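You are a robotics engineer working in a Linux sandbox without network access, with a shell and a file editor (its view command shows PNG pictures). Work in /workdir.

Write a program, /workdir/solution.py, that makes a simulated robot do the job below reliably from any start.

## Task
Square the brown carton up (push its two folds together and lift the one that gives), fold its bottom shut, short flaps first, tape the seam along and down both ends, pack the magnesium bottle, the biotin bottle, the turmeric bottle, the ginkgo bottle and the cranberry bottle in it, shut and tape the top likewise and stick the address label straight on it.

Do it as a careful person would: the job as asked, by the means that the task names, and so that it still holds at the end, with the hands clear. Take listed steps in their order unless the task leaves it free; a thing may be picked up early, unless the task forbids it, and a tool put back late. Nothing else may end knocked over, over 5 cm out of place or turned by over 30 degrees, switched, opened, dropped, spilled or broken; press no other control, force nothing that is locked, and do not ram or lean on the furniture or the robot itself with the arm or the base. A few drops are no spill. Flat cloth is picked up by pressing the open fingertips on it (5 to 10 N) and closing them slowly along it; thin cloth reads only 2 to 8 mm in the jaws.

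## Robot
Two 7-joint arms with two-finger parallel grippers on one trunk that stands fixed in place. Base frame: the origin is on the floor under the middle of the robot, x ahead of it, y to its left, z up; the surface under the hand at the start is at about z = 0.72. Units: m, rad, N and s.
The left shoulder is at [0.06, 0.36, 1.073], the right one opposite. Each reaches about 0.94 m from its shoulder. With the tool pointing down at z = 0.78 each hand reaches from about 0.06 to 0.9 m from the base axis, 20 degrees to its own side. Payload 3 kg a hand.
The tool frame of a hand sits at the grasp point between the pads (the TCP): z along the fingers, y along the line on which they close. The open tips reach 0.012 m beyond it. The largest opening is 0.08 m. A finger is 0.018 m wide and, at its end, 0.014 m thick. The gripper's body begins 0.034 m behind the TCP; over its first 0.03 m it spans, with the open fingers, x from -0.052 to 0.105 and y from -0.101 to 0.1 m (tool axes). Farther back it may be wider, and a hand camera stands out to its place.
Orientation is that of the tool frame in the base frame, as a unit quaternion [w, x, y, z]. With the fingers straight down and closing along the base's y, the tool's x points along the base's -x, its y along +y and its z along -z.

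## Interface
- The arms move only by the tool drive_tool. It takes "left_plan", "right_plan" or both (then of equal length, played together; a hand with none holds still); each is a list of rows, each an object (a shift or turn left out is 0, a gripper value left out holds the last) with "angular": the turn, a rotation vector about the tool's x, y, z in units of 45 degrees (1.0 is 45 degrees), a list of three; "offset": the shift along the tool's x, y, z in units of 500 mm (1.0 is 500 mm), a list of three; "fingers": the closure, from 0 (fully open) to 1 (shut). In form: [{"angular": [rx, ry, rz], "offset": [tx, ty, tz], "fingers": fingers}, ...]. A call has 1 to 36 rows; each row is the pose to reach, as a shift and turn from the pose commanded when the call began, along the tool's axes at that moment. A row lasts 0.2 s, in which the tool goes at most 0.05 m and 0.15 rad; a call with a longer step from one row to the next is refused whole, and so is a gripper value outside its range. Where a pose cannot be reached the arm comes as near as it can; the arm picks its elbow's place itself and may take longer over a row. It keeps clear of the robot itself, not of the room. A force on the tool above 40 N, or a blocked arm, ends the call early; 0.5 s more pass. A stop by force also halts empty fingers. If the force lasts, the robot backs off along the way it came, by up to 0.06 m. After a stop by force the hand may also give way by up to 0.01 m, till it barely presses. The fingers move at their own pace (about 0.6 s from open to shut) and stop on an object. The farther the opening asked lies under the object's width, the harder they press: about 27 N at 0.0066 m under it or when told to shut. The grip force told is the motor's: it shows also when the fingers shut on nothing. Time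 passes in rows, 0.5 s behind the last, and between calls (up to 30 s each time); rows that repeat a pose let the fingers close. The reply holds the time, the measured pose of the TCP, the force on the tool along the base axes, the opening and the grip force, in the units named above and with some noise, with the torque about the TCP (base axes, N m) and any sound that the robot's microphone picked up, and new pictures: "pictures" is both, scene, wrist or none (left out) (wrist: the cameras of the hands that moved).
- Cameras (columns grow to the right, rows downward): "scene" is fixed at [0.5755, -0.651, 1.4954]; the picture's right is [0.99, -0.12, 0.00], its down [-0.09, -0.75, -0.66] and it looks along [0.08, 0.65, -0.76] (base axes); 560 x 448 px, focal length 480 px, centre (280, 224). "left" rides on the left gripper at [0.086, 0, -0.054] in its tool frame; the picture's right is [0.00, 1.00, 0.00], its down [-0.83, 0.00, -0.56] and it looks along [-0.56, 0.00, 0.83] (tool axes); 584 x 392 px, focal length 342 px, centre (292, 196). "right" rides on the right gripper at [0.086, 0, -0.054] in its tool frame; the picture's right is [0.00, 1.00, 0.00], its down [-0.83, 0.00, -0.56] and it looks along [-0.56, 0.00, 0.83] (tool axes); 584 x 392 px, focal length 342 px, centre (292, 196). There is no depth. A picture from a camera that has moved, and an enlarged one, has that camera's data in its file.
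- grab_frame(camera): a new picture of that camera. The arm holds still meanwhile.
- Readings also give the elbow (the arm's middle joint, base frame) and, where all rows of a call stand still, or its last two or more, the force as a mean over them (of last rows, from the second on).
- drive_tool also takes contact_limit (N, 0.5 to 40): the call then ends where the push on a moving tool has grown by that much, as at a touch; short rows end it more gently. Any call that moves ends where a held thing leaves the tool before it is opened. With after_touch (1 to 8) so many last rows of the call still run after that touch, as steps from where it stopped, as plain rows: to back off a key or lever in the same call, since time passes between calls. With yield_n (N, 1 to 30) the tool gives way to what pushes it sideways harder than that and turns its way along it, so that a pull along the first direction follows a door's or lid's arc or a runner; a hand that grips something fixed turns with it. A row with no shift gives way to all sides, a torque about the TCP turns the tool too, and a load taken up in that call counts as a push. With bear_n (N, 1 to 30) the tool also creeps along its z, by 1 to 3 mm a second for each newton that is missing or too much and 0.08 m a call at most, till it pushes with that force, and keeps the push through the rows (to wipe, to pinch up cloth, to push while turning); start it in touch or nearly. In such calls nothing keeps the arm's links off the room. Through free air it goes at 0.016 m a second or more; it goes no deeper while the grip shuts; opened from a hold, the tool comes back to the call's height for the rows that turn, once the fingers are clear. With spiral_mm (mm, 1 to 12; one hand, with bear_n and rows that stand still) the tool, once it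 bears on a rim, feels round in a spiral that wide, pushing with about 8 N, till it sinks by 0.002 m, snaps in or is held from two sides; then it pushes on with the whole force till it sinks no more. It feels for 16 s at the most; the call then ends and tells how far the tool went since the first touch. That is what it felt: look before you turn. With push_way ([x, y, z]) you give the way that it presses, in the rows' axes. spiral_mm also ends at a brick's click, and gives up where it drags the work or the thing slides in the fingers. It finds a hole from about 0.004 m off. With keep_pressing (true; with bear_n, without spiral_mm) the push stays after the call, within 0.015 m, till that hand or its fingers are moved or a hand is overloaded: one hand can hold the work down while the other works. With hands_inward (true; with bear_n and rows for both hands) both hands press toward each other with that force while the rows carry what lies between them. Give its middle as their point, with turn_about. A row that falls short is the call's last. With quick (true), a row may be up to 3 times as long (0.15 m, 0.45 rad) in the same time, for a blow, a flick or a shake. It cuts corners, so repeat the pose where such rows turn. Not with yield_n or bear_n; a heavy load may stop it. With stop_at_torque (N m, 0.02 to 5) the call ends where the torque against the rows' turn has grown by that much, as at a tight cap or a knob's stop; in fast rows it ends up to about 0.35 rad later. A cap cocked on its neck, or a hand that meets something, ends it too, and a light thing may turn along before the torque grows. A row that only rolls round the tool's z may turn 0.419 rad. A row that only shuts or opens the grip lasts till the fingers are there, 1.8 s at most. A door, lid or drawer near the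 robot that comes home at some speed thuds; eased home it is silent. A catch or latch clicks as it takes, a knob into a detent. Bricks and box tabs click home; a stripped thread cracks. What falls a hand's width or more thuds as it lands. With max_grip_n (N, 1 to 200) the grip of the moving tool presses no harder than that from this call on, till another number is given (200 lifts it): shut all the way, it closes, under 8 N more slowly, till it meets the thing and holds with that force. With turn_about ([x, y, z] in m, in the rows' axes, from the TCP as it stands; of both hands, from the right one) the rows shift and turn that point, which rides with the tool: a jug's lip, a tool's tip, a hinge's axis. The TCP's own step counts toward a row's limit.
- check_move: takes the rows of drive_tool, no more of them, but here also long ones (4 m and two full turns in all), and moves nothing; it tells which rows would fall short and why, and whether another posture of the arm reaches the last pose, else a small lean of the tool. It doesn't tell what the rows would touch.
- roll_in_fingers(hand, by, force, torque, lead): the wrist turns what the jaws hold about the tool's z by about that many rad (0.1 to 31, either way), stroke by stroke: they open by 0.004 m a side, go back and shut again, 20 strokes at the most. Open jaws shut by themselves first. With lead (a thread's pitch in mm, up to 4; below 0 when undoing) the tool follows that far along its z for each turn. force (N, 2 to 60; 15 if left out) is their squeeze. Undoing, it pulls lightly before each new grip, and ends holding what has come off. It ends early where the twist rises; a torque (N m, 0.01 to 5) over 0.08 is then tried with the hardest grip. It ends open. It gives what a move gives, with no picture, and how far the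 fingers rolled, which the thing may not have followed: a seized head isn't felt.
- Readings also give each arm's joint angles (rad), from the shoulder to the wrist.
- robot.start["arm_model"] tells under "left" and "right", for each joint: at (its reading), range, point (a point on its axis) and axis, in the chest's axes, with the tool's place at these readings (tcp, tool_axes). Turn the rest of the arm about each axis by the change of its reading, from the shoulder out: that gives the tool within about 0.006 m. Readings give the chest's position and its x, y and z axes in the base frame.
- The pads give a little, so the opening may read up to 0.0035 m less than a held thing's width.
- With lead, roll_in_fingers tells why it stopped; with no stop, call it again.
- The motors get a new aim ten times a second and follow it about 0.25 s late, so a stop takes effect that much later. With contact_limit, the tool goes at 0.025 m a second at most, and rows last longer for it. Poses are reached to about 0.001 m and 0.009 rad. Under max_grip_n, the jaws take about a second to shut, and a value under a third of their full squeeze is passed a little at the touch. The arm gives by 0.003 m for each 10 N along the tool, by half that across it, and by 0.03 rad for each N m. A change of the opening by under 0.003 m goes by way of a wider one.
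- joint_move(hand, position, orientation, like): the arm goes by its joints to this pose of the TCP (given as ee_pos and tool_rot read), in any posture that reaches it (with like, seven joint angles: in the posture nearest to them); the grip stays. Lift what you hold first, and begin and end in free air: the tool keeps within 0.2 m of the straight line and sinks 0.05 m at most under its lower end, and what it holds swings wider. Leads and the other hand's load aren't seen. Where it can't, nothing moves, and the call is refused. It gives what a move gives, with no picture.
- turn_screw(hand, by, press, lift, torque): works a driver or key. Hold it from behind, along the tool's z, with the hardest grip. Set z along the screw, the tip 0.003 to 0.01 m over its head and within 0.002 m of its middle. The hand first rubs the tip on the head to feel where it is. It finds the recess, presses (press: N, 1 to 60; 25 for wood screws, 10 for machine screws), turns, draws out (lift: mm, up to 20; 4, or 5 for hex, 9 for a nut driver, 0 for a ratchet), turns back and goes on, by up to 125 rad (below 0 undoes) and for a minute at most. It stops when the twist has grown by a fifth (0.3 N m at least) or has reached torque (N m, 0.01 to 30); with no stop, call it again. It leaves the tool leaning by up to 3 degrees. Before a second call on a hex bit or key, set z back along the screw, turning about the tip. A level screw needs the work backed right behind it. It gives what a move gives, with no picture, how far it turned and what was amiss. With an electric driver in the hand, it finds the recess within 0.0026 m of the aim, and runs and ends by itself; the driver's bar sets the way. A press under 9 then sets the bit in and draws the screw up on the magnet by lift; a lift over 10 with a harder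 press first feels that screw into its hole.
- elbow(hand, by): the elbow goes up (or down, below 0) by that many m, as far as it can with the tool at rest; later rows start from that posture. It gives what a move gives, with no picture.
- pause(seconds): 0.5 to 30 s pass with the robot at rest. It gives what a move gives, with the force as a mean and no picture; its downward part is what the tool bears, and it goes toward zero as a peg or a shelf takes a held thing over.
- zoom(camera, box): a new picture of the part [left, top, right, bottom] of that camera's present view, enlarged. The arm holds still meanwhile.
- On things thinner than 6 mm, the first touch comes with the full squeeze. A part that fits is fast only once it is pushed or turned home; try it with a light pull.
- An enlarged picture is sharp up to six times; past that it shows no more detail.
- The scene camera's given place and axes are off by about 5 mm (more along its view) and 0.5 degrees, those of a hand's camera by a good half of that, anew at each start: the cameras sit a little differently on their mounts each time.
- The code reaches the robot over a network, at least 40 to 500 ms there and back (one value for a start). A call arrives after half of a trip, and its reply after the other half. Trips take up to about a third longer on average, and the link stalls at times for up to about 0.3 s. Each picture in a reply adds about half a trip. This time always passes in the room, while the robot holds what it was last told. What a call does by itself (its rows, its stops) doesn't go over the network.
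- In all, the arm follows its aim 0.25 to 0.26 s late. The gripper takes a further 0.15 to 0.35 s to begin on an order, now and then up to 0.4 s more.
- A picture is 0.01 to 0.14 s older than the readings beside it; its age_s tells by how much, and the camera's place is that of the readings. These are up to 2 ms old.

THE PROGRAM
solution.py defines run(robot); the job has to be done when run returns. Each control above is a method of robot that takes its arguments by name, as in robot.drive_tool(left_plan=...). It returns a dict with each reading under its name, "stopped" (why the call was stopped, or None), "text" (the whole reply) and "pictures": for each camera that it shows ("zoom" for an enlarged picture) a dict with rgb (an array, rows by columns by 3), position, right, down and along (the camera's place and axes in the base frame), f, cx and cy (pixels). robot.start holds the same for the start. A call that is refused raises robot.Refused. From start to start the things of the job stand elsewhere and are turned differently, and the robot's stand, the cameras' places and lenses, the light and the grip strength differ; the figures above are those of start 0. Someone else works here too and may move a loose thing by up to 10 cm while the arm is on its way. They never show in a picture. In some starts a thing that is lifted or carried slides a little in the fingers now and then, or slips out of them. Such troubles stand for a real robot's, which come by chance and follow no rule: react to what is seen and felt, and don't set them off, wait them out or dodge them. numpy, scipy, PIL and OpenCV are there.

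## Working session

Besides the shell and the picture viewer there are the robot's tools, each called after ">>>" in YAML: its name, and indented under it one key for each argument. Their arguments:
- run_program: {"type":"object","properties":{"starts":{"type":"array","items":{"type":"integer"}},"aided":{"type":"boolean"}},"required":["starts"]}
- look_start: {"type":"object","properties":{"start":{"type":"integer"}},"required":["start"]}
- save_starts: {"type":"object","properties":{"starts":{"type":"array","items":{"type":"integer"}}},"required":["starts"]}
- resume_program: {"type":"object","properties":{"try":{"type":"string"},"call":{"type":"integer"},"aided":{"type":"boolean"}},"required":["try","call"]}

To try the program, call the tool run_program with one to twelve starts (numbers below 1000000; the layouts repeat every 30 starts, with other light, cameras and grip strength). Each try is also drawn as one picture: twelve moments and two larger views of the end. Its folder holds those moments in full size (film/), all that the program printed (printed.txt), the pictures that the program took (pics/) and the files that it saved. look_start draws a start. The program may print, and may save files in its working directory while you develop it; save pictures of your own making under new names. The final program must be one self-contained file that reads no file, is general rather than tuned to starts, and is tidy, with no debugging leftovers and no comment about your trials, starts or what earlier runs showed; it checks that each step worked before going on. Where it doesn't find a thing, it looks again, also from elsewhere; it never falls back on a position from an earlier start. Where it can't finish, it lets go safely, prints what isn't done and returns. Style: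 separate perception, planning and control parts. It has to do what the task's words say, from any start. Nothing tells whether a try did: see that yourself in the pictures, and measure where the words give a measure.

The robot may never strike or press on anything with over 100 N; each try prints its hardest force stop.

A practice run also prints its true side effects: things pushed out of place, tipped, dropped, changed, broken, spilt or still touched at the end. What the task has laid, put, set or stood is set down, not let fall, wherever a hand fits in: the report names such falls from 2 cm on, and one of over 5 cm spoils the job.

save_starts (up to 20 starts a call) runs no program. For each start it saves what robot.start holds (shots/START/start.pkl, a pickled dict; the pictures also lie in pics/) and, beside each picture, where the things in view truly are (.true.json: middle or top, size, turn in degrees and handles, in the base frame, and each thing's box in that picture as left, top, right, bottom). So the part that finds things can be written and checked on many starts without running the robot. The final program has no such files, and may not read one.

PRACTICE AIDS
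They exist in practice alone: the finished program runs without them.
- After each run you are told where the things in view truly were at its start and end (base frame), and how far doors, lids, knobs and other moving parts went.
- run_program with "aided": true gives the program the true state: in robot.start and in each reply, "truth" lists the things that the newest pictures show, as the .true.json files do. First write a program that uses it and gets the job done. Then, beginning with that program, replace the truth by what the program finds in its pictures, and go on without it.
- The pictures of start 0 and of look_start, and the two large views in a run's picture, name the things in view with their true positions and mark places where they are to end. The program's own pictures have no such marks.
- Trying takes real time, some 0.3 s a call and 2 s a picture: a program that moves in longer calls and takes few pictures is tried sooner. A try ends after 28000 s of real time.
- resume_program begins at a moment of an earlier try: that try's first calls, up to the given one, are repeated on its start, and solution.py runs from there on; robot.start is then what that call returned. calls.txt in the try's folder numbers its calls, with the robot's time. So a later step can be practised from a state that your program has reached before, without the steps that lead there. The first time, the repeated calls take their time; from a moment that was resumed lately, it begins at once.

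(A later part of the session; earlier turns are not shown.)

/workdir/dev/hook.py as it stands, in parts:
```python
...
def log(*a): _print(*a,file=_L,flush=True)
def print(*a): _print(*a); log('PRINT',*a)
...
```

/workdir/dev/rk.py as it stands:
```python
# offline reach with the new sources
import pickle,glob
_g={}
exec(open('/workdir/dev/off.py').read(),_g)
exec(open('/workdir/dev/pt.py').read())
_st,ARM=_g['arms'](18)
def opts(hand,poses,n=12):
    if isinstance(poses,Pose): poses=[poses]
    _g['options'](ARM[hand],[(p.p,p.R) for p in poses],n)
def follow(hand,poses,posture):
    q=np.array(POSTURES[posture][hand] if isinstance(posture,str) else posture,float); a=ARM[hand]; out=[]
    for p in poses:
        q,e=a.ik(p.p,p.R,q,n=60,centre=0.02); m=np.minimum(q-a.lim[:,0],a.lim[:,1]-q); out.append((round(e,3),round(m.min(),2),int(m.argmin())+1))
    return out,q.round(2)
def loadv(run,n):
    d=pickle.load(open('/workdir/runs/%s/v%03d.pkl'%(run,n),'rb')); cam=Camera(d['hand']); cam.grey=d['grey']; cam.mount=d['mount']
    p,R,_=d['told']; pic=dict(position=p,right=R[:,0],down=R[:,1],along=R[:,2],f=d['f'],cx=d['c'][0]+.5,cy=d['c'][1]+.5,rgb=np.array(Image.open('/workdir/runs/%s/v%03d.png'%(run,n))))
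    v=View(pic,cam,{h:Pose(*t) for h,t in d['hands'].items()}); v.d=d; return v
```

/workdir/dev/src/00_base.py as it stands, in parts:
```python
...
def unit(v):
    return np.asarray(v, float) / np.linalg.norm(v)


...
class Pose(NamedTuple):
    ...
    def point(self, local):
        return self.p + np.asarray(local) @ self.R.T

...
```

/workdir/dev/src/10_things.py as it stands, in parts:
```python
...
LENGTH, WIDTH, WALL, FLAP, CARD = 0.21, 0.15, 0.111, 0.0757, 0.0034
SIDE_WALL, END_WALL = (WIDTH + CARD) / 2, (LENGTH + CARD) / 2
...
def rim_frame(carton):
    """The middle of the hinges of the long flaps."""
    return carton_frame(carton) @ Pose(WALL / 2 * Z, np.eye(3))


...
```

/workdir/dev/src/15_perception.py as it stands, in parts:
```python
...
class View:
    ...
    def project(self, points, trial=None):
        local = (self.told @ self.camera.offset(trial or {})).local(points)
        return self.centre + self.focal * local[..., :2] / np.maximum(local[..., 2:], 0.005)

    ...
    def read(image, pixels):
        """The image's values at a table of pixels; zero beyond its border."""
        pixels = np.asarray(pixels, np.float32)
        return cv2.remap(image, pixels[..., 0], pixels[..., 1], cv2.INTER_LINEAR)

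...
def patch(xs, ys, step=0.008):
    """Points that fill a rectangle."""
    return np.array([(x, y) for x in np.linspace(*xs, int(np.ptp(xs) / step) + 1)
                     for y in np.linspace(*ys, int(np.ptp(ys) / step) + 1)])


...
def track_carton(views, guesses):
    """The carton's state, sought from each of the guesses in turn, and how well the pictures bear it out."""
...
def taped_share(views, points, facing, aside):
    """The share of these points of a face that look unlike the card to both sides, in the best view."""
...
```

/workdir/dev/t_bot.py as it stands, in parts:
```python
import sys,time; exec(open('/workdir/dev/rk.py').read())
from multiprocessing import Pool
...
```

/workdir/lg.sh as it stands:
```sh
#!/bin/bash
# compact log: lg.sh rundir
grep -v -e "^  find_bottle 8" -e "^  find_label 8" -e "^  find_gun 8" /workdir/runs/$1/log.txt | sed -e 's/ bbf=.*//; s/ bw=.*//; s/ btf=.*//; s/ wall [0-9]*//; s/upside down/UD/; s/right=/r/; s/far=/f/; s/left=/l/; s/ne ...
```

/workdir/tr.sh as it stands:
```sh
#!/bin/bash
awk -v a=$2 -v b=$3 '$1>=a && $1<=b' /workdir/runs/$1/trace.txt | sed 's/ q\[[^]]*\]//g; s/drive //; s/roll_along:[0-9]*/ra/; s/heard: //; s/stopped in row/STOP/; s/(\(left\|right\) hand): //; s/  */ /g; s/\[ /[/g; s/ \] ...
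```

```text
start 98: the program ran to its end; ended at 1073 s after 624 calls; force stops 0; side effects: order gun is still touched; picture: runs/080_start98/film.png
truly, at the start (base frame, m): brown carton middle [0.704, -0.089, 0.722], turned -96.0 degrees; magnesium bottle middle [0.6, 0.138, 0.764], turned -98.0 degrees; brown carton inside top [0.655, -0.084, 0.798], turned -96.0 degrees; biotin bottle middle [0.618, 0.222, 0.758], turned -91.0 degrees; turmeric bottle middle [0.677, 0.09, 0.763], turned -30.0 degrees; ginkgo bottle middle [0.736, 0.253, 0.761], turned -81.0 degrees; cranberry bottle middle [0.768, 0.13, 0.762], turned -61.0 degrees; address label middle [0.925, 0.161, 0.795], turned -115.0 degrees; brown carton back bottom flap middle [0.596, -0.229, 0.731], turned to 0.0 degrees (shut 90.0, open 0.0); brown carton back wall middle [0.69, -0.238, 0.731], turned to 178.0 degrees (shut 90.0, open 0.0); display hook middle [0.721, 0.363, 0.755], turned -90.0 degrees; stand post middle [0.815, 0.375, 0.809], turned -90.0 degrees; display hook middle [0.721, 0.415, 0.755], turned -90.0 degrees; brown carton front bottom flap middle [0.611, -0.08, 0.722], turned to 0.0 degrees (shut 90.0, open 0.0); stand post middle [0.815, 0.455, 0.809], turned -90.0 degrees; brown carton back top flap middle [0.783, -0.247, 0.731], turned to 0.0 degrees (shut 90.0, open 0.0)
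truly, at the end (base frame, m): brown carton middle [0.63, -0.048, 0.777], turned -8.0 degrees; magnesium bottle middle [0.617, -0.122, 0.767], turned -108.0 degrees; biotin bottle middle [0.568, -0.146, 0.765], turned -99.0 degrees; turmeric bottle middle [0.578, -0.089, 0.77], turned -38.0 degrees; ginkgo bottle middle [0.66, -0.162, 0.768], turned -86.0 degrees; cranberry bottle middle [0.67, -0.103, 0.769], turned -25.0 degrees; address label middle [0.925, 0.161, 0.795], turned -115.0 degrees; red tape gun middle [0.445, -0.245, 1.173], turned -11.0 degrees; brown carton left top flap middle [0.553, -0.113, 0.829], turned to 90.0 degrees (shut 90.0, open 0.0); brown carton front top flap middle [0.624, -0.085, 0.833], turned to 90.3 degrees (shut 90.0, open 0.0); brown carton left wall middle [0.515, -0.108, 0.777], turned to 88.4 degrees (shut 90.0, open 0.0); brown carton back top flap middle [0.617, -0.162, 0.833], turned to 90.1 degrees (shut 90.0, open 0.0); brown carton right top flap middle [0.688, -0.135, 0.829], turned to 90.0 degrees (shut 90.0, open 0.0); brown carton back wall middle [0.611, -0.2, 0.777], turned to 91.6 degrees (shut 90.0, open 0.0); brown carton front bottom flap middle [0.624, -0.085, 0.722], turned to 90.0 degrees (shut 90.0, open 0.0)
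truly, parts that move: brown carton back bottom flap turns from 90 (shut) to 0 (open) degrees: 0 at the start, -1.3 to 90.1 on the way, 90 at the end; brown carton back wall turns from 90 (shut) to 0 (open) degrees: 178 at the start, 45 to 178 on the way, 91.6 at the end; brown carton front bottom flap turns from 90 (shut) to 0 (open) degrees: 0 at the start, -1.5 to 90.3 on the way, 90 at the end; brown carton back top flap turns from 90 (shut) to 0 (open) degrees: 0 at the start, -162.9 to 90.8 on the way, 90.1 at the end; brown carton left bottom flap turns from 90 (shut) to 0 (open) degrees: 0 at the start, 0 to 91.6 on the way, 89.7 at the end; brown carton left wall turns from 90 (shut) to 0 (open) degrees: 2 at the start, 2 to 88.5 on the way, 88.4 at the end; brown carton left top flap turns from 90 (shut) to 0 (open) degrees: 0 at the start, 0 to 101.1 on the way, 90 at the end; brown carton right wall turns from 90 (shut) to 0 (open) degrees: 2 at the start, 2 to 135 on the way, 88.4 at the end
Trying again: injected
Trying again: injected
Trying again: the right hand does not reach its goal
While backing off: the right hand does not reach its goal
While backing off: the right hand does not reach its goal
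Trying again: the right hand does not reach its goal
While backing off: the right hand does not reach its goal
While backing off: the right hand does not reach its goal
Trying again: the right hand does not reach its goal
While backing off: the right hand does not reach its goal
While backing off: the right hand does not reach its goal
Trying again: the right hand does not reach its goal
While backing off: the right hand does not reach its goal
While backing off: the right hand does not reach its goal
Trying again: the right hand does not reach its goal
While backing off: the right hand does not reach its goal
While backing off: the right hand does not reach its goal
Trying again: the right hand does not reach its goal
While backing off: the right hand does not reach its goal
While backing off: the right hand does not reach its goal
Trying again: the right hand does not reach its goal
While backing off: the right hand does not reach its goal
While backing off: the right hand does not reach its goal
Trying again: the right hand does not reach its goal
While backing off: the right hand does not reach its goal
While backing off: the right hand does not reach its goal
Trying again: the right hand does not reach its goal
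While backing off: the right hand does not reach its goal
While backing off: the right hand does not reach its goal
Trying again: the right hand does not reach its goal
While backing off: the right hand does not reach its goal
While backing off: the right hand does not reach its goal
Trying again: it found no way there; nothing moved
Giving up: it found no way there; nothing moved
While backing off: the right hand does not reach its goal
While backing off: the right hand does not reach its goal
Not done: shutting and taping the top; sticking the label on

start 99: the program ran to its end; ended at 126 s after 91 calls; force stops 0; side effects: order cranberry was dropped, not set down; picture: runs/080_start99/film.png
truly, at the start (base frame, m): brown carton middle [0.684, -0.042, 0.722], turned -71.0 degrees; magnesium bottle middle [0.606, 0.123, 0.764], turned -65.0 degrees; brown carton inside top [0.637, -0.058, 0.798], turned -71.0 degrees; biotin bottle middle [0.704, 0.239, 0.758], turned -109.0 degrees; turmeric bottle middle [0.715, 0.125, 0.763], turned -65.0 degrees; ginkgo bottle middle [0.79, 0.197, 0.761], turned -81.0 degrees; cranberry bottle middle [0.866, 0.064, 0.762], turned -100.0 degrees; address label middle [0.913, 0.213, 0.795], turned -111.0 degrees; brown carton back bottom flap middle [0.643, -0.214, 0.731], turned to 0.0 degrees (shut 90.0, open 0.0); brown carton front bottom flap middle [0.595, -0.072, 0.722], turned to 0.0 degrees (shut 90.0, open 0.0); brown carton left bottom flap middle [0.589, -0.043, 0.728], turned to 0.0 degrees (shut 90.0, open 0.0); brown carton back wall middle [0.732, -0.184, 0.731], turned to 178.0 degrees (shut 90.0, open 0.0); brown carton left wall middle [0.674, -0.014, 0.728], turned to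 2.0 degrees (shut 90.0, open 0.0); brown carton back top flap middle [0.821, -0.154, 0.731], turned to 0.0 degrees (shut 90.0, open 0.0); brown carton left top flap middle [0.759, 0.016, 0.728], turned to 0.0 degrees (shut 90.0, open 0.0); brown carton front top flap middle [0.773, -0.012, 0.722], turned to 0.0 degrees (shut 90.0, open 0.0)
truly, at the end (base frame, m): brown carton middle [0.684, -0.042, 0.722], turned -71.0 degrees; magnesium bottle middle [0.606, 0.123, 0.764], turned -65.0 degrees; brown carton inside top [0.637, -0.058, 0.799], turned -71.0 degrees; biotin bottle middle [0.704, 0.239, 0.758], turned -109.0 degrees; turmeric bottle middle [0.715, 0.125, 0.763], turned -65.0 degrees; ginkgo bottle middle [0.79, 0.197, 0.761], turned -81.0 degrees; cranberry bottle middle [0.909, 0.102, 0.742], turned -157.0 degrees; address label middle [0.913, 0.213, 0.795], turned -111.0 degrees; brown carton left bottom flap middle [0.589, -0.043, 0.728], turned to 0.0 degrees (shut 90.0, open 0.0); brown carton back bottom flap middle [0.643, -0.214, 0.731], turned to 0.0 degrees (shut 90.0, open 0.0); brown carton left wall middle [0.674, -0.014, 0.728], turned to 2.0 degrees (shut 90.0, open 0.0); brown carton front bottom flap middle [0.595, -0.072, 0.722], turned to 0.1 degrees (shut 90.0, open 0.0); brown carton back wall middle [0.732, -0.184, 0.731], turned to 178.0 degrees (shut 90.0, open 0.0); brown carton left top flap middle [0.759, 0.016, 0.728], turned to 0.6 degrees (shut 90.0, open 0.0); brown carton front top flap middle [0.773, -0.012, 0.722], turned to -0.2 degrees (shut 90.0, open 0.0)
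truly, parts that move: brown carton back bottom flap turns from 90 (shut) to 0 (open) degrees: 0 at the start, 0 to 0 on the way, 0 at the end; brown carton front bottom flap turns from 90 (shut) to 0 (open) degrees: 0 at the start, 0 to 0.1 on the way, 0.1 at the end; brown carton left bottom flap turns from 90 (shut) to 0 (open) degrees: 0 at the start, 0 to 0 on the way, 0 at the end; brown carton back wall turns from 90 (shut) to 0 (open) degrees: 178 at the start, 178 to 178 on the way, 178 at the end; brown carton left wall turns from 90 (shut) to 0 (open) degrees: 2 at the start, 2 to 2 on the way, 2 at the end; brown carton back top flap turns from 90 (shut) to 0 (open) degrees: 0 at the start, 0 to 0 on the way, 0 at the end; brown carton left top flap turns from 90 (shut) to 0 (open) degrees: 0 at the start, 0 to 0.6 on the way, 0.6 at the end; brown carton front top flap turns from 90 (shut) to 0 (open) degrees: 0 at the start, -0.2 to 0 on the way, -0.2 at the end
Trying again: injected
Trying again: there is no room to take the cranberry bottle
Trying again: there is no room to take the cranberry bottle
Trying again: there is no room to take the cranberry bottle
Trying again: there is no room to take the cranberry bottle

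start 42: the program ran to its end; ended at 1007 s after 596 calls; force stops 0; side effects: cranberry bottle was let fall 3 cm into its place; picture: runs/080_start42/film.png
truly, at the start (base frame, m): brown carton middle [0.698, -0.077, 0.722], turned -80.0 degrees; magnesium bottle middle [0.602, 0.113, 0.764], turned -71.0 degrees; brown carton inside top [0.649, -0.086, 0.798], turned -80.0 degrees; biotin bottle middle [0.634, 0.194, 0.758], turned -108.0 degrees; turmeric bottle middle [0.697, 0.091, 0.763], turned -67.0 degrees; ginkgo bottle middle [0.734, 0.205, 0.761], turned -122.0 degrees; cranberry bottle middle [0.856, 0.098, 0.762], turned -89.0 degrees; address label middle [0.932, 0.233, 0.795], turned -90.0 degrees; brown carton back bottom flap middle [0.632, -0.241, 0.731], turned to 0.0 degrees (shut 90.0, open 0.0); brown carton front bottom flap middle [0.606, -0.093, 0.722], turned to 0.0 degrees (shut 90.0, open 0.0); brown carton left bottom flap middle [0.604, -0.063, 0.728], turned to 0.0 degrees (shut 90.0, open 0.0); display hook middle [0.721, 0.363, 0.755], turned -90.0 degrees; stand post middle [0.815, 0.375, 0.809], turned -90.0 degrees; brown carton back wall middle [0.724, -0.225, 0.731], turned to 178.0 degrees (shut 90.0, open 0.0); display hook middle [0.721, 0.415, 0.755], turned -90.0 degrees; brown carton left wall middle [0.693, -0.047, 0.728], turned to 2.0 degrees (shut 90.0, open 0.0)
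truly, at the end (base frame, m): brown carton middle [0.618, -0.05, 0.777], turned -1.0 degrees; magnesium bottle middle [0.62, -0.127, 0.768], turned -73.0 degrees; brown carton inside top [0.617, -0.126, 0.728], turned -1.0 degrees; biotin bottle middle [0.544, -0.099, 0.748], turned -179.0 degrees; turmeric bottle middle [0.669, -0.163, 0.77], turned 113.0 degrees; ginkgo bottle middle [0.669, -0.099, 0.768], turned -123.0 degrees; cranberry bottle middle [0.705, -0.03, 0.876], turned -93.0 degrees; address label middle [0.932, 0.233, 0.795], turned -90.0 degrees; brown carton left top flap middle [0.513, -0.125, 0.867], turned to 0.0 degrees (shut 90.0, open 0.0); brown carton back top flap middle [0.622, -0.241, 0.837], turned to -85.0 degrees (shut 90.0, open 0.0); brown carton front top flap middle [0.619, -0.011, 0.831], turned to -92.6 degrees (shut 90.0, open 0.0); brown carton left wall middle [0.513, -0.125, 0.777], turned to 87.8 degrees (shut 90.0, open 0.0); brown carton back wall middle [0.622, -0.203, 0.778], turned to 92.2 degrees (shut 90.0, open 0.0); brown carton right top flap middle [0.726, -0.127, 0.867], turned to 1.5 degrees (shut 90.0, open 0.0); brown carton left bottom flap middle [0.552, -0.124, 0.726], turned to 89.7 degrees (shut 90.0, open 0.0); brown carton back bottom flap middle [0.623, -0.165, 0.722], turned to 89.9 degrees (shut 90.0, open 0.0)
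truly, parts that move: brown carton back bottom flap turns from 90 (shut) to 0 (open) degrees: 0 at the start, -1.5 to 90.3 on the way, 89.9 at the end; brown carton front bottom flap turns from 90 (shut) to 0 (open) degrees: 0 at the start, -1.5 to 90.3 on the way, 90 at the end; brown carton left bottom flap turns from 90 (shut) to 0 (open) degrees: 0 at the start, 0 to 92.1 on the way, 89.7 at the end; brown carton back wall turns from 90 (shut) to 0 (open) degrees: 178 at the start, 45 to 178 on the way, 92.2 at the end; brown carton left wall turns from 90 (shut) to 0 (open) degrees: 2 at the start, 2 to 87.9 on the way, 87.8 at the end; brown carton left top flap turns from 90 (shut) to 0 (open) degrees: 0 at the start, 0 to 0 on the way, 0 at the end; brown carton front top flap turns from 90 (shut) to 0 (open) degrees: 0 at the start, -159.4 to 1.8 on the way, -92.6 at the end; brown carton right bottom flap turns from 90 (shut) to 0 (open) degrees: -0 at the start, -0 to 92.2 on the way, 89.7 at the end
Trying again: injected
Trying again: injected
Trying again: the fingers did not catch the cranberry bottle
Trying again: the left hand does not reach its goal
While backing off: the left hand does not reach its goal
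Trying again: the left hand does not reach its goal

start 44: the program ran to its end; ended at 1316 s after 668 calls; force stops 0; side effects: none; picture: runs/080_start44/film.png
truly, at the start (base frame, m): brown carton middle [0.735, -0.06, 0.722], turned -90.0 degrees; magnesium bottle middle [0.625, 0.125, 0.764], turned -80.0 degrees; brown carton inside top [0.685, -0.06, 0.798], turned -90.0 degrees; biotin bottle middle [0.655, 0.21, 0.758], turned -105.0 degrees; turmeric bottle middle [0.715, 0.125, 0.763], turned -65.0 degrees; ginkgo bottle middle [0.755, 0.21, 0.761], turned -90.0 degrees; cranberry bottle middle [0.805, 0.125, 0.762], turned -98.0 degrees; address label middle [0.93, 0.165, 0.795], turned -90.0 degrees; brown carton back bottom flap middle [0.641, -0.21, 0.731], turned to 0.0 degrees (shut 90.0, open 0.0); brown carton back wall middle [0.735, -0.21, 0.731], turned to 178.0 degrees (shut 90.0, open 0.0); brown carton front bottom flap middle [0.641, -0.06, 0.722], turned to 0.0 degrees (shut 90.0, open 0.0); brown carton left bottom flap middle [0.645, -0.03, 0.728], turned to 0.0 degrees (shut 90.0, open 0.0); brown carton back top flap middle [0.829, -0.21, 0.731], turned to 0.0 degrees (shut 90.0, open 0.0); red tape gun middle [0.779, -0.428, 0.749], turned 10.0 degrees; brown carton left wall middle [0.735, -0.03, 0.728], turned to 2.0 degrees (shut 90.0, open 0.0); brown carton front top flap middle [0.829, -0.06, 0.722], turned to 0.0 degrees (shut 90.0, open 0.0)
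truly, at the end (base frame, m): brown carton middle [0.618, -0.034, 0.777], turned 1.0 degrees; address label middle [0.617, -0.14, 0.835], turned -89.0 degrees; brown carton left top flap middle [0.555, -0.111, 0.829], turned to 89.8 degrees (shut 90.0, open 0.0); brown carton front top flap middle [0.619, -0.072, 0.833], turned to 90.2 degrees (shut 90.0, open 0.0); brown carton back top flap middle [0.627, -0.149, 0.833], turned to 90.2 degrees (shut 90.0, open 0.0); brown carton left wall middle [0.517, -0.114, 0.777], turned to 87.5 degrees (shut 90.0, open 0.0); brown carton back wall middle [0.628, -0.188, 0.777], turned to 92.5 degrees (shut 90.0, open 0.0); brown carton right top flap middle [0.692, -0.111, 0.829], turned to 89.8 degrees (shut 90.0, open 0.0); brown carton right wall middle [0.73, -0.108, 0.777], turned to 87.5 degrees (shut 90.0, open 0.0)
truly, parts that move: brown carton back bottom flap turns from 90 (shut) to 0 (open) degrees: 0 at the start, -1.5 to 90.3 on the way, 90 at the end; brown carton back wall turns from 90 (shut) to 0 (open) degrees: 178 at the start, 45 to 178 on the way, 92.5 at the end; brown carton front bottom flap turns from 90 (shut) to 0 (open) degrees: 0 at the start, -1.5 to 90.3 on the way, 90 at the end; brown carton left bottom flap turns from 90 (shut) to 0 (open) degrees: 0 at the start, 0 to 92.1 on the way, 89.7 at the end; brown carton back top flap turns from 90 (shut) to 0 (open) degrees: 0 at the start, -159.6 to 90.6 on the way, 90.2 at the end; brown carton left wall turns from 90 (shut) to 0 (open) degrees: 2 at the start, 2 to 87.6 on the way, 87.5 at the end; brown carton front top flap turns from 90 (shut) to 0 (open) degrees: 0 at the start, -160.9 to 90.3 on the way, 90.2 at the end; brown carton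 left top flap turns from 90 (shut) to 0 (open) degrees: 0 at the start, 0 to 101.1 on the way, 89.8 at the end
Trying again: injected
Trying again: injected
Trying again: injected
The carton is packed, taped and labelled.

start 47: the program ran to its end; ended at 1154 s after 557 calls; force stops 0; side effects: none; picture: runs/080_start47/film.png
truly, at the start (base frame, m): brown carton middle [0.735, -0.06, 0.722], turned -90.0 degrees; magnesium bottle middle [0.625, 0.125, 0.764], turned -80.0 degrees; brown carton inside top [0.685, -0.06, 0.798], turned -90.0 degrees; biotin bottle middle [0.655, 0.21, 0.758], turned -105.0 degrees; turmeric bottle middle [0.715, 0.125, 0.763], turned -65.0 degrees; ginkgo bottle middle [0.755, 0.21, 0.761], turned -90.0 degrees; cranberry bottle middle [0.805, 0.125, 0.762], turned -98.0 degrees; address label middle [0.93, 0.165, 0.795], turned -90.0 degrees; brown carton back bottom flap middle [0.641, -0.21, 0.731], turned to 0.0 degrees (shut 90.0, open 0.0); brown carton back wall middle [0.735, -0.21, 0.731], turned to 178.0 degrees (shut 90.0, open 0.0); brown carton front bottom flap middle [0.641, -0.06, 0.722], turned to 0.0 degrees (shut 90.0, open 0.0); brown carton back top flap middle [0.829, -0.21, 0.731], turned to 0.0 degrees (shut 90.0, open 0.0); brown carton left bottom flap middle [0.645, -0.03, 0.728], turned to 0.0 degrees (shut 90.0, open 0.0); brown carton left wall middle [0.735, -0.03, 0.728], turned to 2.0 degrees (shut 90.0, open 0.0); display hook middle [0.721, 0.363, 0.755], turned -90.0 degrees; display hook middle [0.721, 0.415, 0.755], turned -90.0 degrees
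truly, at the end (base frame, m): brown carton middle [0.625, -0.031, 0.777], turned 0.0 degrees; address label middle [0.625, -0.137, 0.835], turned -90.0 degrees; brown carton left top flap middle [0.559, -0.107, 0.829], turned to 89.8 degrees (shut 90.0, open 0.0); brown carton back top flap middle [0.63, -0.146, 0.833], turned to 90.1 degrees (shut 90.0, open 0.0); brown carton front top flap middle [0.625, -0.069, 0.833], turned to 90.1 degrees (shut 90.0, open 0.0); brown carton left wall middle [0.521, -0.108, 0.777], turned to 88.4 degrees (shut 90.0, open 0.0); brown carton back wall middle [0.63, -0.185, 0.777], turned to 91.6 degrees (shut 90.0, open 0.0); brown carton right top flap middle [0.696, -0.109, 0.829], turned to 89.8 degrees (shut 90.0, open 0.0); brown carton right wall middle [0.734, -0.108, 0.777], turned to 88.4 degrees (shut 90.0, open 0.0)
truly, parts that move: brown carton back bottom flap turns from 90 (shut) to 0 (open) degrees: 0 at the start, -1.5 to 90.3 on the way, 90 at the end; brown carton back wall turns from 90 (shut) to 0 (open) degrees: 178 at the start, 45 to 178 on the way, 91.6 at the end; brown carton front bottom flap turns from 90 (shut) to 0 (open) degrees: 0 at the start, -1.5 to 90.3 on the way, 90 at the end; brown carton back top flap turns from 90 (shut) to 0 (open) degrees: 0 at the start, -157.3 to 90.8 on the way, 90.1 at the end; brown carton left bottom flap turns from 90 (shut) to 0 (open) degrees: 0 at the start, 0 to 91.7 on the way, 89.7 at the end; brown carton left wall turns from 90 (shut) to 0 (open) degrees: 2 at the start, 2 to 89.3 on the way, 88.4 at the end; brown carton left top flap turns from 90 (shut) to 0 (open) degrees: 0 at the start, 0 to 101.1 on the way, 89.8 at the end; brown carton right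 wall turns from 90 (shut) to 0 (open) degrees: 2 at the start, 2 to 135 on the way, 88.4 at the end
The carton is packed, taped and labelled.

start 50: the program ran to its end; ended at 673 s after 407 calls; force stops 3, the hardest at 57 N; side effects: order magnesium was dropped, not set down; magnesium bottle was let fall 9 cm into its place; picture: runs/080_start50/film.png
truly, at the start (base frame, m): brown carton middle [0.735, -0.06, 0.722], turned -90.0 degrees; magnesium bottle middle [0.625, 0.125, 0.764], turned -80.0 degrees; brown carton inside top [0.685, -0.06, 0.798], turned -90.0 degrees; biotin bottle middle [0.655, 0.21, 0.758], turned -105.0 degrees; turmeric bottle middle [0.715, 0.125, 0.763], turned -65.0 degrees; ginkgo bottle middle [0.755, 0.21, 0.761], turned -90.0 degrees; cranberry bottle middle [0.805, 0.125, 0.762], turned -98.0 degrees; address label middle [0.93, 0.165, 0.795], turned -90.0 degrees; display hook middle [0.721, 0.363, 0.755], turned -90.0 degrees; brown carton back bottom flap middle [0.641, -0.21, 0.731], turned to 0.0 degrees (shut 90.0, open 0.0); brown carton right bottom flap middle [0.645, -0.24, 0.724], turned to -0.0 degrees (shut 90.0, open 0.0); display hook middle [0.721, 0.415, 0.755], turned -90.0 degrees; stand post middle [0.815, 0.375, 0.809], turned -90.0 degrees; display hook middle [0.721, 0.467, 0.755], turned -90.0 degrees; parts holder middle [0.755, 0.415, 0.742], turned -90.0 degrees; brown carton front bottom flap middle [0.641, -0.06, 0.722], turned to 0.0 degrees (shut 90.0, open 0.0)
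truly, at the end (base frame, m): brown carton middle [0.621, -0.046, 0.777], turned 0.0 degrees; magnesium bottle middle [0.621, -0.124, 0.768], turned -78.0 degrees; brown carton inside top [0.621, -0.123, 0.728], turned 0.0 degrees; biotin bottle middle [0.64, 0.215, 0.758], turned -103.0 degrees; turmeric bottle middle [0.715, 0.125, 0.763], turned -65.0 degrees; ginkgo bottle middle [0.755, 0.21, 0.761], turned -90.0 degrees; cranberry bottle middle [0.805, 0.125, 0.762], turned -98.0 degrees; address label middle [0.93, 0.165, 0.795], turned -90.0 degrees; brown carton left top flap middle [0.517, -0.123, 0.867], turned to 0.0 degrees (shut 90.0, open 0.0); brown carton front top flap middle [0.621, -0.008, 0.836], turned to -85.6 degrees (shut 90.0, open 0.0); brown carton back top flap middle [0.626, -0.238, 0.835], turned to -86.4 degrees (shut 90.0, open 0.0); brown carton left wall middle [0.517, -0.123, 0.777], turned to 87.6 degrees (shut 90.0, open 0.0); brown carton back wall middle [0.626, -0.199, 0.777], turned to 92.4 degrees (shut 90.0, open 0.0); brown carton right top flap middle [0.73, -0.123, 0.867], turned to -0.0 degrees (shut 90.0, open 0.0); brown carton left bottom flap middle [0.555, -0.121, 0.726], turned to 89.8 degrees (shut 90.0, open 0.0); brown carton front bottom flap middle [0.621, -0.084, 0.722], turned to 90.1 degrees (shut 90.0, open 0.0)
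truly, parts that move: brown carton back bottom flap turns from 90 (shut) to 0 (open) degrees: 0 at the start, -1.5 to 90.3 on the way, 90 at the end; brown carton right bottom flap turns from 90 (shut) to 0 (open) degrees: -0 at the start, -0 to 92.1 on the way, 89.8 at the end; brown carton front bottom flap turns from 90 (shut) to 0 (open) degrees: 0 at the start, -1.5 to 90.3 on the way, 90.1 at the end; brown carton left bottom flap turns from 90 (shut) to 0 (open) degrees: 0 at the start, 0 to 91 on the way, 89.8 at the end; brown carton back wall turns from 90 (shut) to 0 (open) degrees: 178 at the start, 45 to 178 on the way, 92.4 at the end; brown carton right wall turns from 90 (shut) to 0 (open) degrees: 2 at the start, 2 to 135 on the way, 87.6 at the end; brown carton left wall turns from 90 (shut) to 0 (open) degrees: 2 at the start, 2 to 87.7 on the way, 87.6 at the end; brown carton left top flap turns from 90 (shut) to 0 (open) degrees: 0 at the start, 0 to 0 on the way, 0 at the end
Trying again: injected
Trying again: injected
Trying again: stopped in row 19 (left hand): the force on the tool passed its limit at 44 N (the readings are from after the stop); the commanded pose is now the measured one
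Trying again: stopped in row 19 (left hand): the force on the tool passed its limit at 43 N (the readings are from after the stop); the commanded pose is now the measured one
Trying again: stopped in row 19 (left hand): the force on the tool passed its limit at 57 N (the readings are from after the stop); the commanded pose is now the measured one
```

```bash
cd /workdir; ./lg.sh 080_start90 120 | sed -n '/STEP seal/,$p' | head -24; ls runs/080_start90/v2[4-9]*png | tr '\n' ' ' | sed 's/runs.080_start90.//g'; for s in 91 94 96 97 98 42 44 47 50; do echo $s $(grep -m2 seat runs/080_start$s/log.txt | sed "s/.*'sink'://; s/'pivot'://" | tr '\n' ' ') $(grep -m2 roll runs/080_start$s/log.txt | tr '\n' ' '); done
```

```text
STEP seal call 194 t=399
  see 201 UD x=0.652 y=-0.123 yaw=1 c89 r90 f88 l90 n88 sup 0.91 err [-1.  1.  0.] 0
  find_gun 204 red tape gun x=0.792 y=-0.419 yaw=5 
  seat 212 {'aside': -0.0009, 'sink': 0.0047, 'pivot': 0.4472} [-27.7  17.6   3.6]
  seat 215 {'aside': -0.0017, 'sink': 0.0045, 'pivot': 1.8898} [-27.1  16.8   2.9]
  roll 218 7 6 [-1.  0. -1.] grip 28
  roll 225 11 10 [-2.  0. -4.] grip 28
  roll 239 29 19 [11.  0. -9.] grip 28
  TEXT 269 tape:1799 heard: snap
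  see 283 UD x=0.654 y=-0.120 yaw=2 c88 r89 f88 l89 n88 sup 0.88 err [ 1. -1.  0.] -0
PRINT The bottom has no tape down the far end
  see 290 UD x=0.653 y=-0.120 yaw=2 c89 r89 f88 l66 n88 sup 0.76 err [-0. -1.  0.] -0
STEP seal call 290 t=563
  see 297 UD x=0.654 y=-0.119 yaw=3 c89 r90 f88 l90 n88 sup 0.92 err [-0.  2.  0.] 1
  find_gun 300 red tape gun x=0.782 y=-0.419 yaw=5 
  seat 308 {'aside': -0.0009, 'sink': 0.0023, 'pivot': -2.1486} [-28.   17.4   3.4]
  seat 311 {'aside': -0.0011, 'sink': 0.0048, 'pivot': 1.715} [-28.3  17.3   2.5]
  roll 314 8 6 [-3.  1.  3.] grip 28
  roll 322 12 10 [-4.  1. -3.] grip 28
  roll 337 28 19 [ 8.  1. -6.] grip 28
  TEXT 366 tape:1799 heard: snap
  see 380 UD x=0.654 y=-0.117 yaw=3 c88 r89 f88 l90 n88 sup 0.84 err [ 1. -1.  0.] 1
PRINT The bottom has no tape down the far end
  see 387 UD x=0.653 y=-0.117 yaw=2 c89 r89 f88 l69 n88 sup 0.77 err [-1. -1.  0.] 0
v282.png v283.png v289.png v290.png v297.png 91 0.0012, 0.9126} [-27.5 17.1 3. ] 0.0023, 1.3161} [-27.8 17.3 3.2] roll 185 19 6 [-18. 3. 2.] grip 20 roll 204 10 10 [1. 3. 1.] grip 20
94 0.0015, -0.7781} [-27.7 17.8 3.5] 0.002, 0.2319} [-27.1 17.6 3. ] roll 203 8 6 [-1. -1. -1.] grip 38 roll 211 10 10 [-1. -1. -3.] grip 39
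96 0.0039, 0.4223} [-28.3 17.7 3.7] 0.0037, 0.5457} [-28.9 17.5 3.3] roll 184 10 6 [ 1. -0. 1.] grip 42 roll 194 12 10 [-1. -0. -5.] grip 42
97 0.0006, 0.7508} [-27.4 17.2 3.1] 0.0003, 0.2668} [-28.3 17. 3.8] roll 164 10 6 [-7. -0. -0.] grip 24 roll 174 10 10 [-2. -0. -2.] grip 24
98 0.0005, -0.9221} [-27.5 17.1 3.4] 0.0048, 2.3917} [-27.7 17.2 4.3] roll 176 7 6 [-3. 1. 1.] grip 43 roll 183 11 10 [-4. 1. -3.] grip 43
42 0.0018, -0.0135} [-27.7 17.3 3.8] 0.0007, -0.1822} [-27.8 17.3 2.7] roll 203 6 6 [2. 1. 0.] grip 36 roll 209 12 10 [-2. 1. -5.] grip 36
44 0.0021, 0.281} [-27.7 17.2 2.8] 0.004, 1.1982} [-29.1 16. 2.8] roll 161 9 6 [-2. -1. 1.] grip 35 roll 170 12 10 [-2. -1. -5.] grip 35
47 0.001, -2.0943} [-27.4 17.2 3. ] 0.0015, -0.46} [-27.4 17.1 3. ] roll 206 7 6 [ 1. -1. -1.] grip 43 roll 213 11 10 [-1. -1. -4.] grip 43
50 0.0027, 1.6336} [-27.8 17.8 3.6] 0.0027, 1.5037} [-27.6 17.1 3.4] roll 164 6 6 [3. 1. 0.] grip 34 roll 170 12 10 [-0. 1. -4.] grip 34
```

```bash
cd /workdir; ls runs/080_start94/v2[6-9]*png | tr '\n' ' '; python3 - <<'E'
exec(open('/workdir/dev/rk.py').read())
import os
ims=[]
for run,ns in (('080_start90',(282,283)),('080_start94',None)):
    if ns is None:
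        n=int([l for l in open('/workdir/runs/%s/log.txt'%run).read().split('PRINT The bottom')[0].split('\n') if 'see' in l][-1].split()[1]); ns=(n-1,n)
    vs=[loadv(run,n) for n in ns]
    c,s=track_carton(vs,[vs[0].d['carton']]); rim=rim_frame(c)
    wall=np.insert(patch((-0.01, 0.01), (-0.034, -0.01), 0.005), 0, (END_WALL + CARD / 2), axis=1)
    v=vs[1]; im=v.rgb.astype(np.uint8).copy()
    px=v.project(rim.point(wall)); print(run,unit(v.told.p-rim.point(wall).mean(0))@rim.R[:,0],taped_share(vs,rim.point(wall),rim.R[:,0],0.05*rim.R[:,1]))
    for d in (0,0.05,-0.05):
        q=v.project(rim.point(wall+d*Y)); print(d,v.read(v.log,q[None])[0].mean(0), v.read(v.clear,q[None]).mean())
        for u,w in q: im[int(w),int(u)]=(0,255,255)
    ims.append(np.clip(im*1.5,0,255).astype(np.uint8))
Image.fromarray(np.hstack(ims)).save('/tmp/m.png')
E
```

```text
runs/080_start94/v262.png runs/080_start94/v263.png runs/080_start94/v269.png runs/080_start94/v270.png runs/080_start94/v277.png runs/080_start94/v280.png runs/080_start94/v288.png runs/080_start94/v291.png 080_start90 0.48443346176324936 0.0
0 [4.37  3.973 3.468] 1.0
0.05 [4.207 3.945 3.574] 0.44
-0.05 [4.119 3.833 3.387] 1.0
080_start94 0.48729487273795835 0.0
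0 [4.236 3.862 3.302] 1.0
0.05 [4.082 3.873 3.529] 0.4275
-0.05 [4.05 3.81 3.4 ] 1.0
```

View /tmp/m.png

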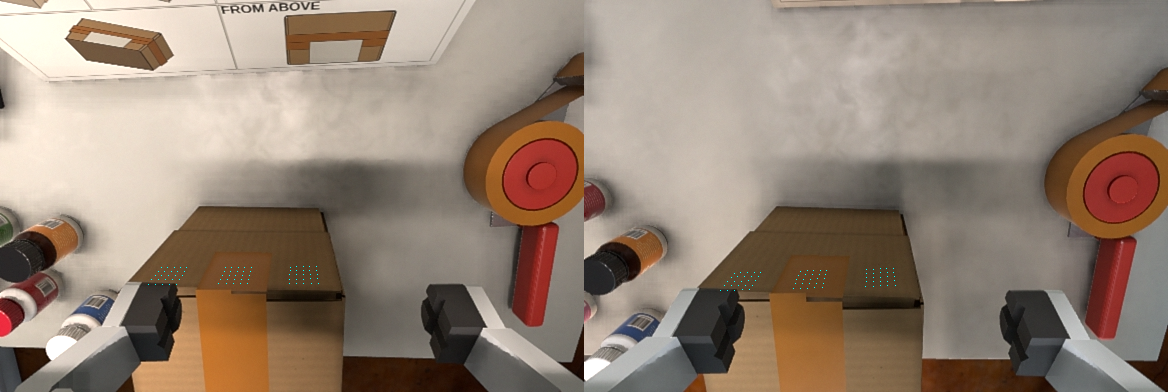

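```bash
cd /workdir; for s in 97 50; do echo == $s; ./lg.sh 080_start$s 125 | sed -n '/INJECT/,$p' | grep -v "^  see" | head -22; done; ./tr.sh 080_start50 345 362 130
```

```text
== 97
INJECT 337 turmeric [ 0.577 -0.087  0.856]
PRINT Trying again: injected
STEP find_slipped_bottle call 348 t=633
  find_bottle 353 turmeric None ([0.574, -0.087, 0.77], 0)
  find_bottle 355 turmeric None ([0.574, -0.087, 0.77], 0)
  find_bottle 357 turmeric None ([0.574, -0.087, 0.77], 0)
  find_bottle 359 turmeric None ([0.574, -0.087, 0.77], 0)
  find_bottle 361 turmeric None ([0.574, -0.087, 0.77], 0)
  find_bottle 363 turmeric None ([0.574, -0.087, 0.77], 0)
  find_bottle 365 turmeric x=0.719 y=0.375 yaw=90 stance=lying err [145. 462.]
  find_bottle 369 ginkgo x=0.768 y=0.241 yaw=0 stance=upright err [ 2. -1.]
  find_bottle 369 cranberry x=0.823 y=0.146 yaw=0 stance=upright err [-1. -1.]
STEP pack call 375 t=674
  find_bottle 380 turmeric None ([0.574, -0.087, 0.77], 0)
  find_bottle 382 turmeric None ([0.574, -0.087, 0.77], 0)
  find_bottle 384 turmeric None ([0.574, -0.087, 0.77], 0)
  find_bottle 386 turmeric None ([0.574, -0.087, 0.77], 0)
  find_bottle 388 turmeric None ([0.574, -0.087, 0.77], 0)
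  find_bottle 390 turmeric None ([0.574, -0.087, 0.77], 0)
  find_bottle 392 turmeric x=0.719 y=0.375 yaw=89 stance=lying err [145. 462.]
  find_bottle 405 turmeric None ([0.574, -0.087, 0.77], 0)
  find_bottle 407 turmeric None ([0.574, -0.087, 0.77], 0)
== 50
INJECT 284 magnesium [0.624 0.123 0.95 ]
PRINT Trying again: injected
STEP find_slipped_bottle call 293 t=501
  find_bottle 298 magnesium x=0.636 y=0.119 yaw=0 stance=upright err [ 1. -2.]
  find_bottle 302 biotin x=0.655 y=0.209 yaw=0 stance=upright err [ 0. -1.]
  find_bottle 302 turmeric x=0.715 y=0.124 yaw=0 stance=upright err [ 0. -1.]
  find_bottle 302 ginkgo x=0.754 y=0.208 yaw=0 stance=upright err [-1. -2.]
  find_bottle 302 cranberry x=0.804 y=0.124 yaw=0 stance=upright err [-1. -1.]
STEP pack call 308 t=520
  find_bottle 311 magnesium x=0.634 y=0.119 yaw=0 stance=upright err [-1. -2.]
  TEXT 317 is_free:1994 heard: thud
INJECT 317 magnesium [ 0.622 -0.123  0.857]
PRINT Trying again: injected
STEP find_slipped_bottle call 327 t=547
  find_bottle 332 magnesium None ([0.622, -0.124, 0.768], 0)
  find_bottle 334 magnesium None ([0.622, -0.124, 0.768], 0)
  find_bottle 336 magnesium None ([0.622, -0.124, 0.768], 0)
  find_bottle 338 magnesium None ([0.622, -0.124, 0.768], 0)
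  find_bottle 340 magnesium x=0.625 y=-0.218 yaw=55 stance=lying err [  3. -94.]
  find_bottle 344 biotin x=0.655 y=0.208 yaw=0 stance=upright err [ 0. -2.]
  find_bottle 344 turmeric x=0.715 y=0.124 yaw=0 stance=upright err [ 0. -1.]
  find_bottle 344 ginkgo x=0.754 y=0.208 yaw=0 stance=upright err [-1. -2.]
345 574 part_hands:1501 L [0.577 0.106 1.079] F[0.4 -0.4 -1.7] g0.0795 | 
346 576 joint come:1492 L [0.467 0.032 1.105] F[0. 0. 0.4] g0.0795 | 
347 577 come:1493 L [0.468 0.033 1.105] F[-0.4 0.5 -0.7] g0.0795 | 
348 579 come:1493 R [0.467 -0.279 1.106] F[-0.1 -0.4 1.4] g0.0802 | 
351 581 come:1493 R [0.482 -0.415 1.127] F[-1.2 0. -0.5] g0.0802 | 
352 585 come:1493 L [0.656 0.21 0.894] F[-0.3 0.5 0.] g0.0795 | 
354 587 come:1493 L [0.655 0.21 0.904] F[-0.9 -0.3 -0.5] g0.0536 | 
355 588 close_on:1862 L [0.654 0.207 0.83] F[-0.3 0.6 -0.1] g0.0536 | 
356 590 close_on:1863 L [0.654 0.209 0.795] F[0.2 0.9 0.8] g0.0536 | 
357 592 close_on:1863 L [0.654 0.209 0.795] F[-0.3 -0.3 0.2] g0.0333 | 
359 596 is_free:1994 L [0.629 -0.128 0.883] F[-0.1 -1.2 4.1] g0.0333 | STOP 19 the force on the tool passed its limit at 44 N (the
360 600 put_bottle:1885 L [0.653 0.207 0.809] F[-0.2 -0.2 0.5] g0.0333 | 
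361 602 set_bottle_down:1876 L [0.655 0.208 0.793] F[0.6 -0.4 0.1] g0.0333 | STOP 5 the force on the tool changed by as much as wa
362 604 set_bottle_down:1879 L [0.655 0.208 0.793] F[0.2 -0.8 -0.1] g0.0405 | 
```

```bash
cd /workdir; for s in 94 42; do echo == $s; ./lg.sh 080_start$s 112 | sed -n '/INJECT/,$p' | grep -v -e "^  see" -e "err \[.\{1,3\}\. .\{1,3\}\.\]$" | head -36; done; ./lg.sh 080_start98 150 | sed -n '/INJECT.*gun/,$p' | head -24
```

```text
== 94
INJECT 535 turmeric [0.716 0.114 0.95 ]
PRINT Trying again: injected
STEP find_slipped_bottle call 545 t=906
STEP pack call 560 t=925
  TEXT 594 is_free:1994 heard: thud
INJECT 594 cranberry [0.754 0.108 0.95 ]
PRINT Trying again: injected
STEP find_slipped_bottle call 603 t=999
  find_bottle 608 cranberry x=0.821 y=0.128 yaw=16 stance=lying err [ 1. -1.] tilt 90
STEP pack call 618 t=1018
  find_bottle 623 cranberry x=0.821 y=0.128 yaw=16 stance=lying err [ 1. -1.] tilt 90
  find_bottle 639 cranberry x=0.764 y=0.156 yaw=16 stance=lying err [ 0. -1.] tilt 90
  find_bottle 651 cranberry x=0.760 y=0.161 yaw=17 stance=lying err [ 1. -1.] tilt 90
  find_bottle 663 cranberry x=0.750 y=0.159 yaw=17 stance=lying err [ 1. -1.] tilt 90
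  find_bottle 675 cranberry x=0.747 y=0.158 yaw=17 stance=lying err [ 0. -2.] tilt 90
  find_bottle 687 cranberry x=0.748 y=0.158 yaw=17 stance=lying err [ 0. -2.] tilt 90
  find_bottle 699 cranberry x=0.749 y=0.159 yaw=17 stance=lying err [ 1. -1.] tilt 90
  find_bottle 711 cranberry x=0.748 y=0.160 yaw=17 stance=lying err [ 0. -1.] tilt 90
  find_bottle 723 cranberry x=0.748 y=0.159 yaw=17 stance=lying err [ 1. -1.] tilt 90
  find_bottle 735 cranberry x=0.748 y=0.158 yaw=17 stance=lying err [ 0. -1.] tilt 90
STEP pack call 749 t=1234
  find_bottle 754 cranberry x=0.749 y=0.160 yaw=17 stance=lying err [ 0. -1.] tilt 90
  find_bottle 766 cranberry x=0.744 y=0.167 yaw=17 stance=lying err [ 1. -1.] tilt 90
  find_bottle 778 cranberry x=0.746 y=0.163 yaw=18 stance=lying err [ 1. -1.] tilt 90
  find_bottle 790 cranberry x=0.744 y=0.164 yaw=17 stance=lying err [ 0. -1.] tilt 90
STEP pack call 876 t=1439
  find_bottle 905 cranberry x=0.751 y=0.187 yaw=18 stance=lying err [-0. -1.] tilt 90
  find_bottle 917 cranberry x=0.743 y=0.189 yaw=19 stance=lying err [ 0. -2.] tilt 90
  find_bottle 929 cranberry x=0.744 y=0.187 yaw=19 stance=lying err [ 1. -1.] tilt 90
  find_bottle 941 cranberry x=0.744 y=0.187 yaw=19 stance=lying err [ 1. -1.] tilt 90
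  find_bottle 953 cranberry x=0.744 y=0.187 yaw=19 stance=lying err [ 1. -1.] tilt 90
  find_bottle 965 cranberry x=0.744 y=0.186 yaw=18 stance=lying err [ 1. -2.] tilt 90
  find_bottle 977 cranberry x=0.744 y=0.188 yaw=19 stance=lying err [ 0. -1.] tilt 90
  find_bottle 989 cranberry x=0.744 y=0.187 yaw=19 stance=lying err [ 0. -1.] tilt 90
STEP pack call 1003 t=1645
STOPPED by dev
== 42
INJECT 339 biotin [ 0.595 -0.025  0.95 ]
PRINT Trying again: injected
STEP find_slipped_bottle call 350 t=603
  find_bottle 355 biotin None ([0.598, -0.018, 0.873], 1)
  find_bottle 357 biotin None ([0.598, -0.018, 0.873], 1)
  find_bottle 359 biotin None ([0.598, -0.018, 0.873], 1)
  find_bottle 361 biotin None ([0.598, -0.018, 0.873], 1)
  find_bottle 363 biotin x=0.641 y=-0.145 yaw=0 stance=upright err [  43. -127.]
STEP pack call 373 t=636
INJECT 410 cranberry [ 0.683 -0.041  0.95 ]
PRINT Trying again: injected
STEP find_slipped_bottle call 420 t=721
  find_bottle 425 cranberry None ([0.703, -0.01, 0.876], 1)
  find_bottle 427 cranberry None ([0.703, -0.01, 0.876], 1)
  find_bottle 429 cranberry None ([0.703, -0.01, 0.876], 1)
STEP pack call 441 t=748
  find_bottle 445 cranberry None ([0.703, -0.01, 0.876], 1)
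  find_bottle 451 cranberry None ([0.703, -0.01, 0.876], 1)
  find_bottle 457 cranberry None ([0.703, -0.01, 0.876], 1)
  find_bottle 463 cranberry None ([0.703, -0.01, 0.876], 1)
  find_bottle 469 cranberry None ([0.703, -0.01, 0.876], 1)
  find_bottle 471 cranberry None ([0.703, -0.01, 0.876], 1)
  find_bottle 473 cranberry None ([0.703, -0.01, 0.876], 1)
  find_bottle 479 cranberry None ([0.703, -0.01, 0.876], 1)
  find_bottle 487 cranberry None ([0.703, -0.01, 0.876], 1)
  find_bottle 489 cranberry None ([0.703, -0.01, 0.876], 1)
  find_bottle 491 cranberry None ([0.703, -0.01, 0.876], 1)
  find_bottle 497 cranberry None ([0.703, -0.01, 0.876], 1)
  find_bottle 505 cranberry None ([0.703, -0.01, 0.876], 1)
  find_bottle 507 cranberry None ([0.703, -0.01, 0.876], 1)
  find_bottle 509 cranberry None ([0.703, -0.01, 0.876], 1)
  find_bottle 515 cranberry None ([0.703, -0.01, 0.876], 1)
  find_bottle 523 cranberry None ([0.703, -0.01, 0.876], 1)
  find_bottle 525 cranberry None ([0.703, -0.01, 0.876], 1)
  find_bottle 527 cranberry None ([0.703, -0.01, 0.876], 1)
  find_bottle 533 cranberry None ([0.703, -0.01, 0.876], 1)
```

```bash
cd /workdir; ./lg.sh 080_start98 150 | sed -n '/STEP shut_top/,$p' | head -12; n=$(grep -m1 "TEXT.*reach" runs/080_start98/log.txt | awk '{print $2}'); awk -v a=$((n-4)) -v b=$((n+1)) '$1>=a && $1<=b' runs/080_start98/trace.txt | cut -c1-250; grep "hang_gun\|take_gun" runs/080_start98/trace.txt | tail -12 | sed -n '1p;8,12p' | cut -c1-130;  grep "hang_gun\|take_gun" runs/080_start47/trace.txt | tail -4 | cut -c1-130
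```

```text
STEP shut_top call 474 t=843
  see 500 upright x=0.620 y=-0.130 yaw=-7 c92 r90 f88 l90 n88 sup 0.99 err [-2.  1.  0.] -0
  find_gun 502 red tape gun x=0.829 y=-0.396 yaw=23 
  seat 510 {'aside': 0.0024, 'sink': 0.0003, 'pivot': -1.3281} [-27.8  17.1   3.3]
  seat 513 {'aside': 0.0009, 'sink': 0.003, 'pivot': 0.3366} [-27.2  16.9   3.7]
  roll 516 8 6 [ 1. -1.  0.] grip 43
  roll 524 11 10 [-0. -1. -4.] grip 43
  roll 538 25 19 [ 9. -1. -5.] grip 44
  TEXT 564 tape:1799 heard: snap
  TEXT 566 put_gun:1745 right hand out of reach, approached as far as the arm can: row 4 (row 4: joint 2, 5, 6 at its end (1 is at the shoulder); shor
PRINT Trying again: the right hand does not reach its goal
  TEXT 568 put_gun:1745 right hand out of reach, approached as far as the arm can: row 1 (row 1: joint 5, 6 at its end (1 is at the shoulder); short b
562 1005 drive follow:1309 R [ 0.348 -0.1    0.867] F[-5.4  0.8 -3.2] g0.0217 q[-0.4  0.4  0.6  2.8  1.8  1.4 -1.4] | heard: rip
563 1006 drive follow:1309 R [ 0.348 -0.1    0.857] F[-5.   1.  -3.9] g0.0217 q[-0.4  0.5  0.5  2.8  1.8  1.3 -1.4] | 
564 1010 drive tape:1799 R [ 0.299 -0.092  0.954] F[-0.4 -0.6 -4.8] g0.0217 q[-1.5  1.3  1.5  3.   1.8  0.3 -1.3] | heard: snap
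565 1012 drive tape:1800 R [ 0.347 -0.1    1.093] F[-0.1  0.5 -3.8] g0.0217 q[-1.4  1.6  2.   2.8  1.9 -0.2 -0.6] | 
566 1014 drive put_gun:1745 R [ 0.4   -0.202  1.096] F[ 0.7  1.  -4.7] g0.0217 q[-1.5  1.7  1.7  2.4  2.8 -0.6 -2.2] | right hand out of reach, approached as far as the arm can: row 4 (row 4: joint 2, 5, 6 at its end (1 is at the shoulder); short by 
567 1015 drive unload:1523 R [ 0.398 -0.2    1.171] F[ 0.2  1.1 -4.9] g0.0217 q[-1.4  1.6  2.   2.4  2.9 -0.6 -2. ] | 
172 333 drive hang_gun:1808 R [ 0.838 -0.126  1.033] F[-0.3 -0.8 -3.7] g0.0219 q[-0.2  1.1  0.5  0.9  1.2  1.4  1.2] | 
508 932 drive take_gun:1734 R [ 0.812 -0.421  0.752] F[-1.2 -0.4  0.7] g0.0278 q[-0.1  1.1  0.1  1.2 -0.1  0.9 -0.4] | 
509 934 drive take_gun:1735 R [ 0.813 -0.421  0.752] F[-0.6 -0.3  0.3] g0.0217 q[-0.1  1.1  0.1  1.2 -0.1  0.9 -0.4] | 
511 935 drive take_gun:1740 R [ 0.812 -0.421  0.791] F[ 0.3 -0.7 -4.8] g0.0217 q[-0.1  1.   0.1  1.2 -0.1  0.9 -0.4] | 
512 942 drive hang_gun:1808 R [ 0.802 -0.155  0.958] F[-0.3 -0.2 -4.2] g0.0217 q[-0.3  1.   0.4  1.3  1.3  1.3  0.9] | 
514 943 drive hang_gun:1814 R [ 0.785 -0.156  0.959] F[-0.4 -0.4 -3.9] g0.0217 q[-0.3  0.9  0.4  1.4  1.4  1.2  0.9] | 
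418 900 drive take_gun:1735 R [ 0.748 -0.445  0.752] F[0.3 0.5 1.6] g0.0220 q[-0.1  0.9 -0.   1.6  0.   0.7 -0.3] | 
420 903 drive take_gun:1740 R [ 0.749 -0.445  0.792] F[ 0.  -0.7 -3.9] g0.0220 q[-0.1  0.8 -0.   1.6  0.   0.7 -0.3] | 
421 910 drive hang_gun:1808 R [ 0.809 -0.117  0.96 ] F[ 1.  -0.5 -3.3] g0.0220 q[-0.2  1.1  0.4  1.2  1.3  1.3  1. ] | 
423 912 drive hang_gun:1814 R [ 0.791 -0.119  0.959] F[ 0.1  1.3 -3.9] g0.0220 q[-0.2  1.   0.4  1.3  1.3  1.3  0.9] | 
```

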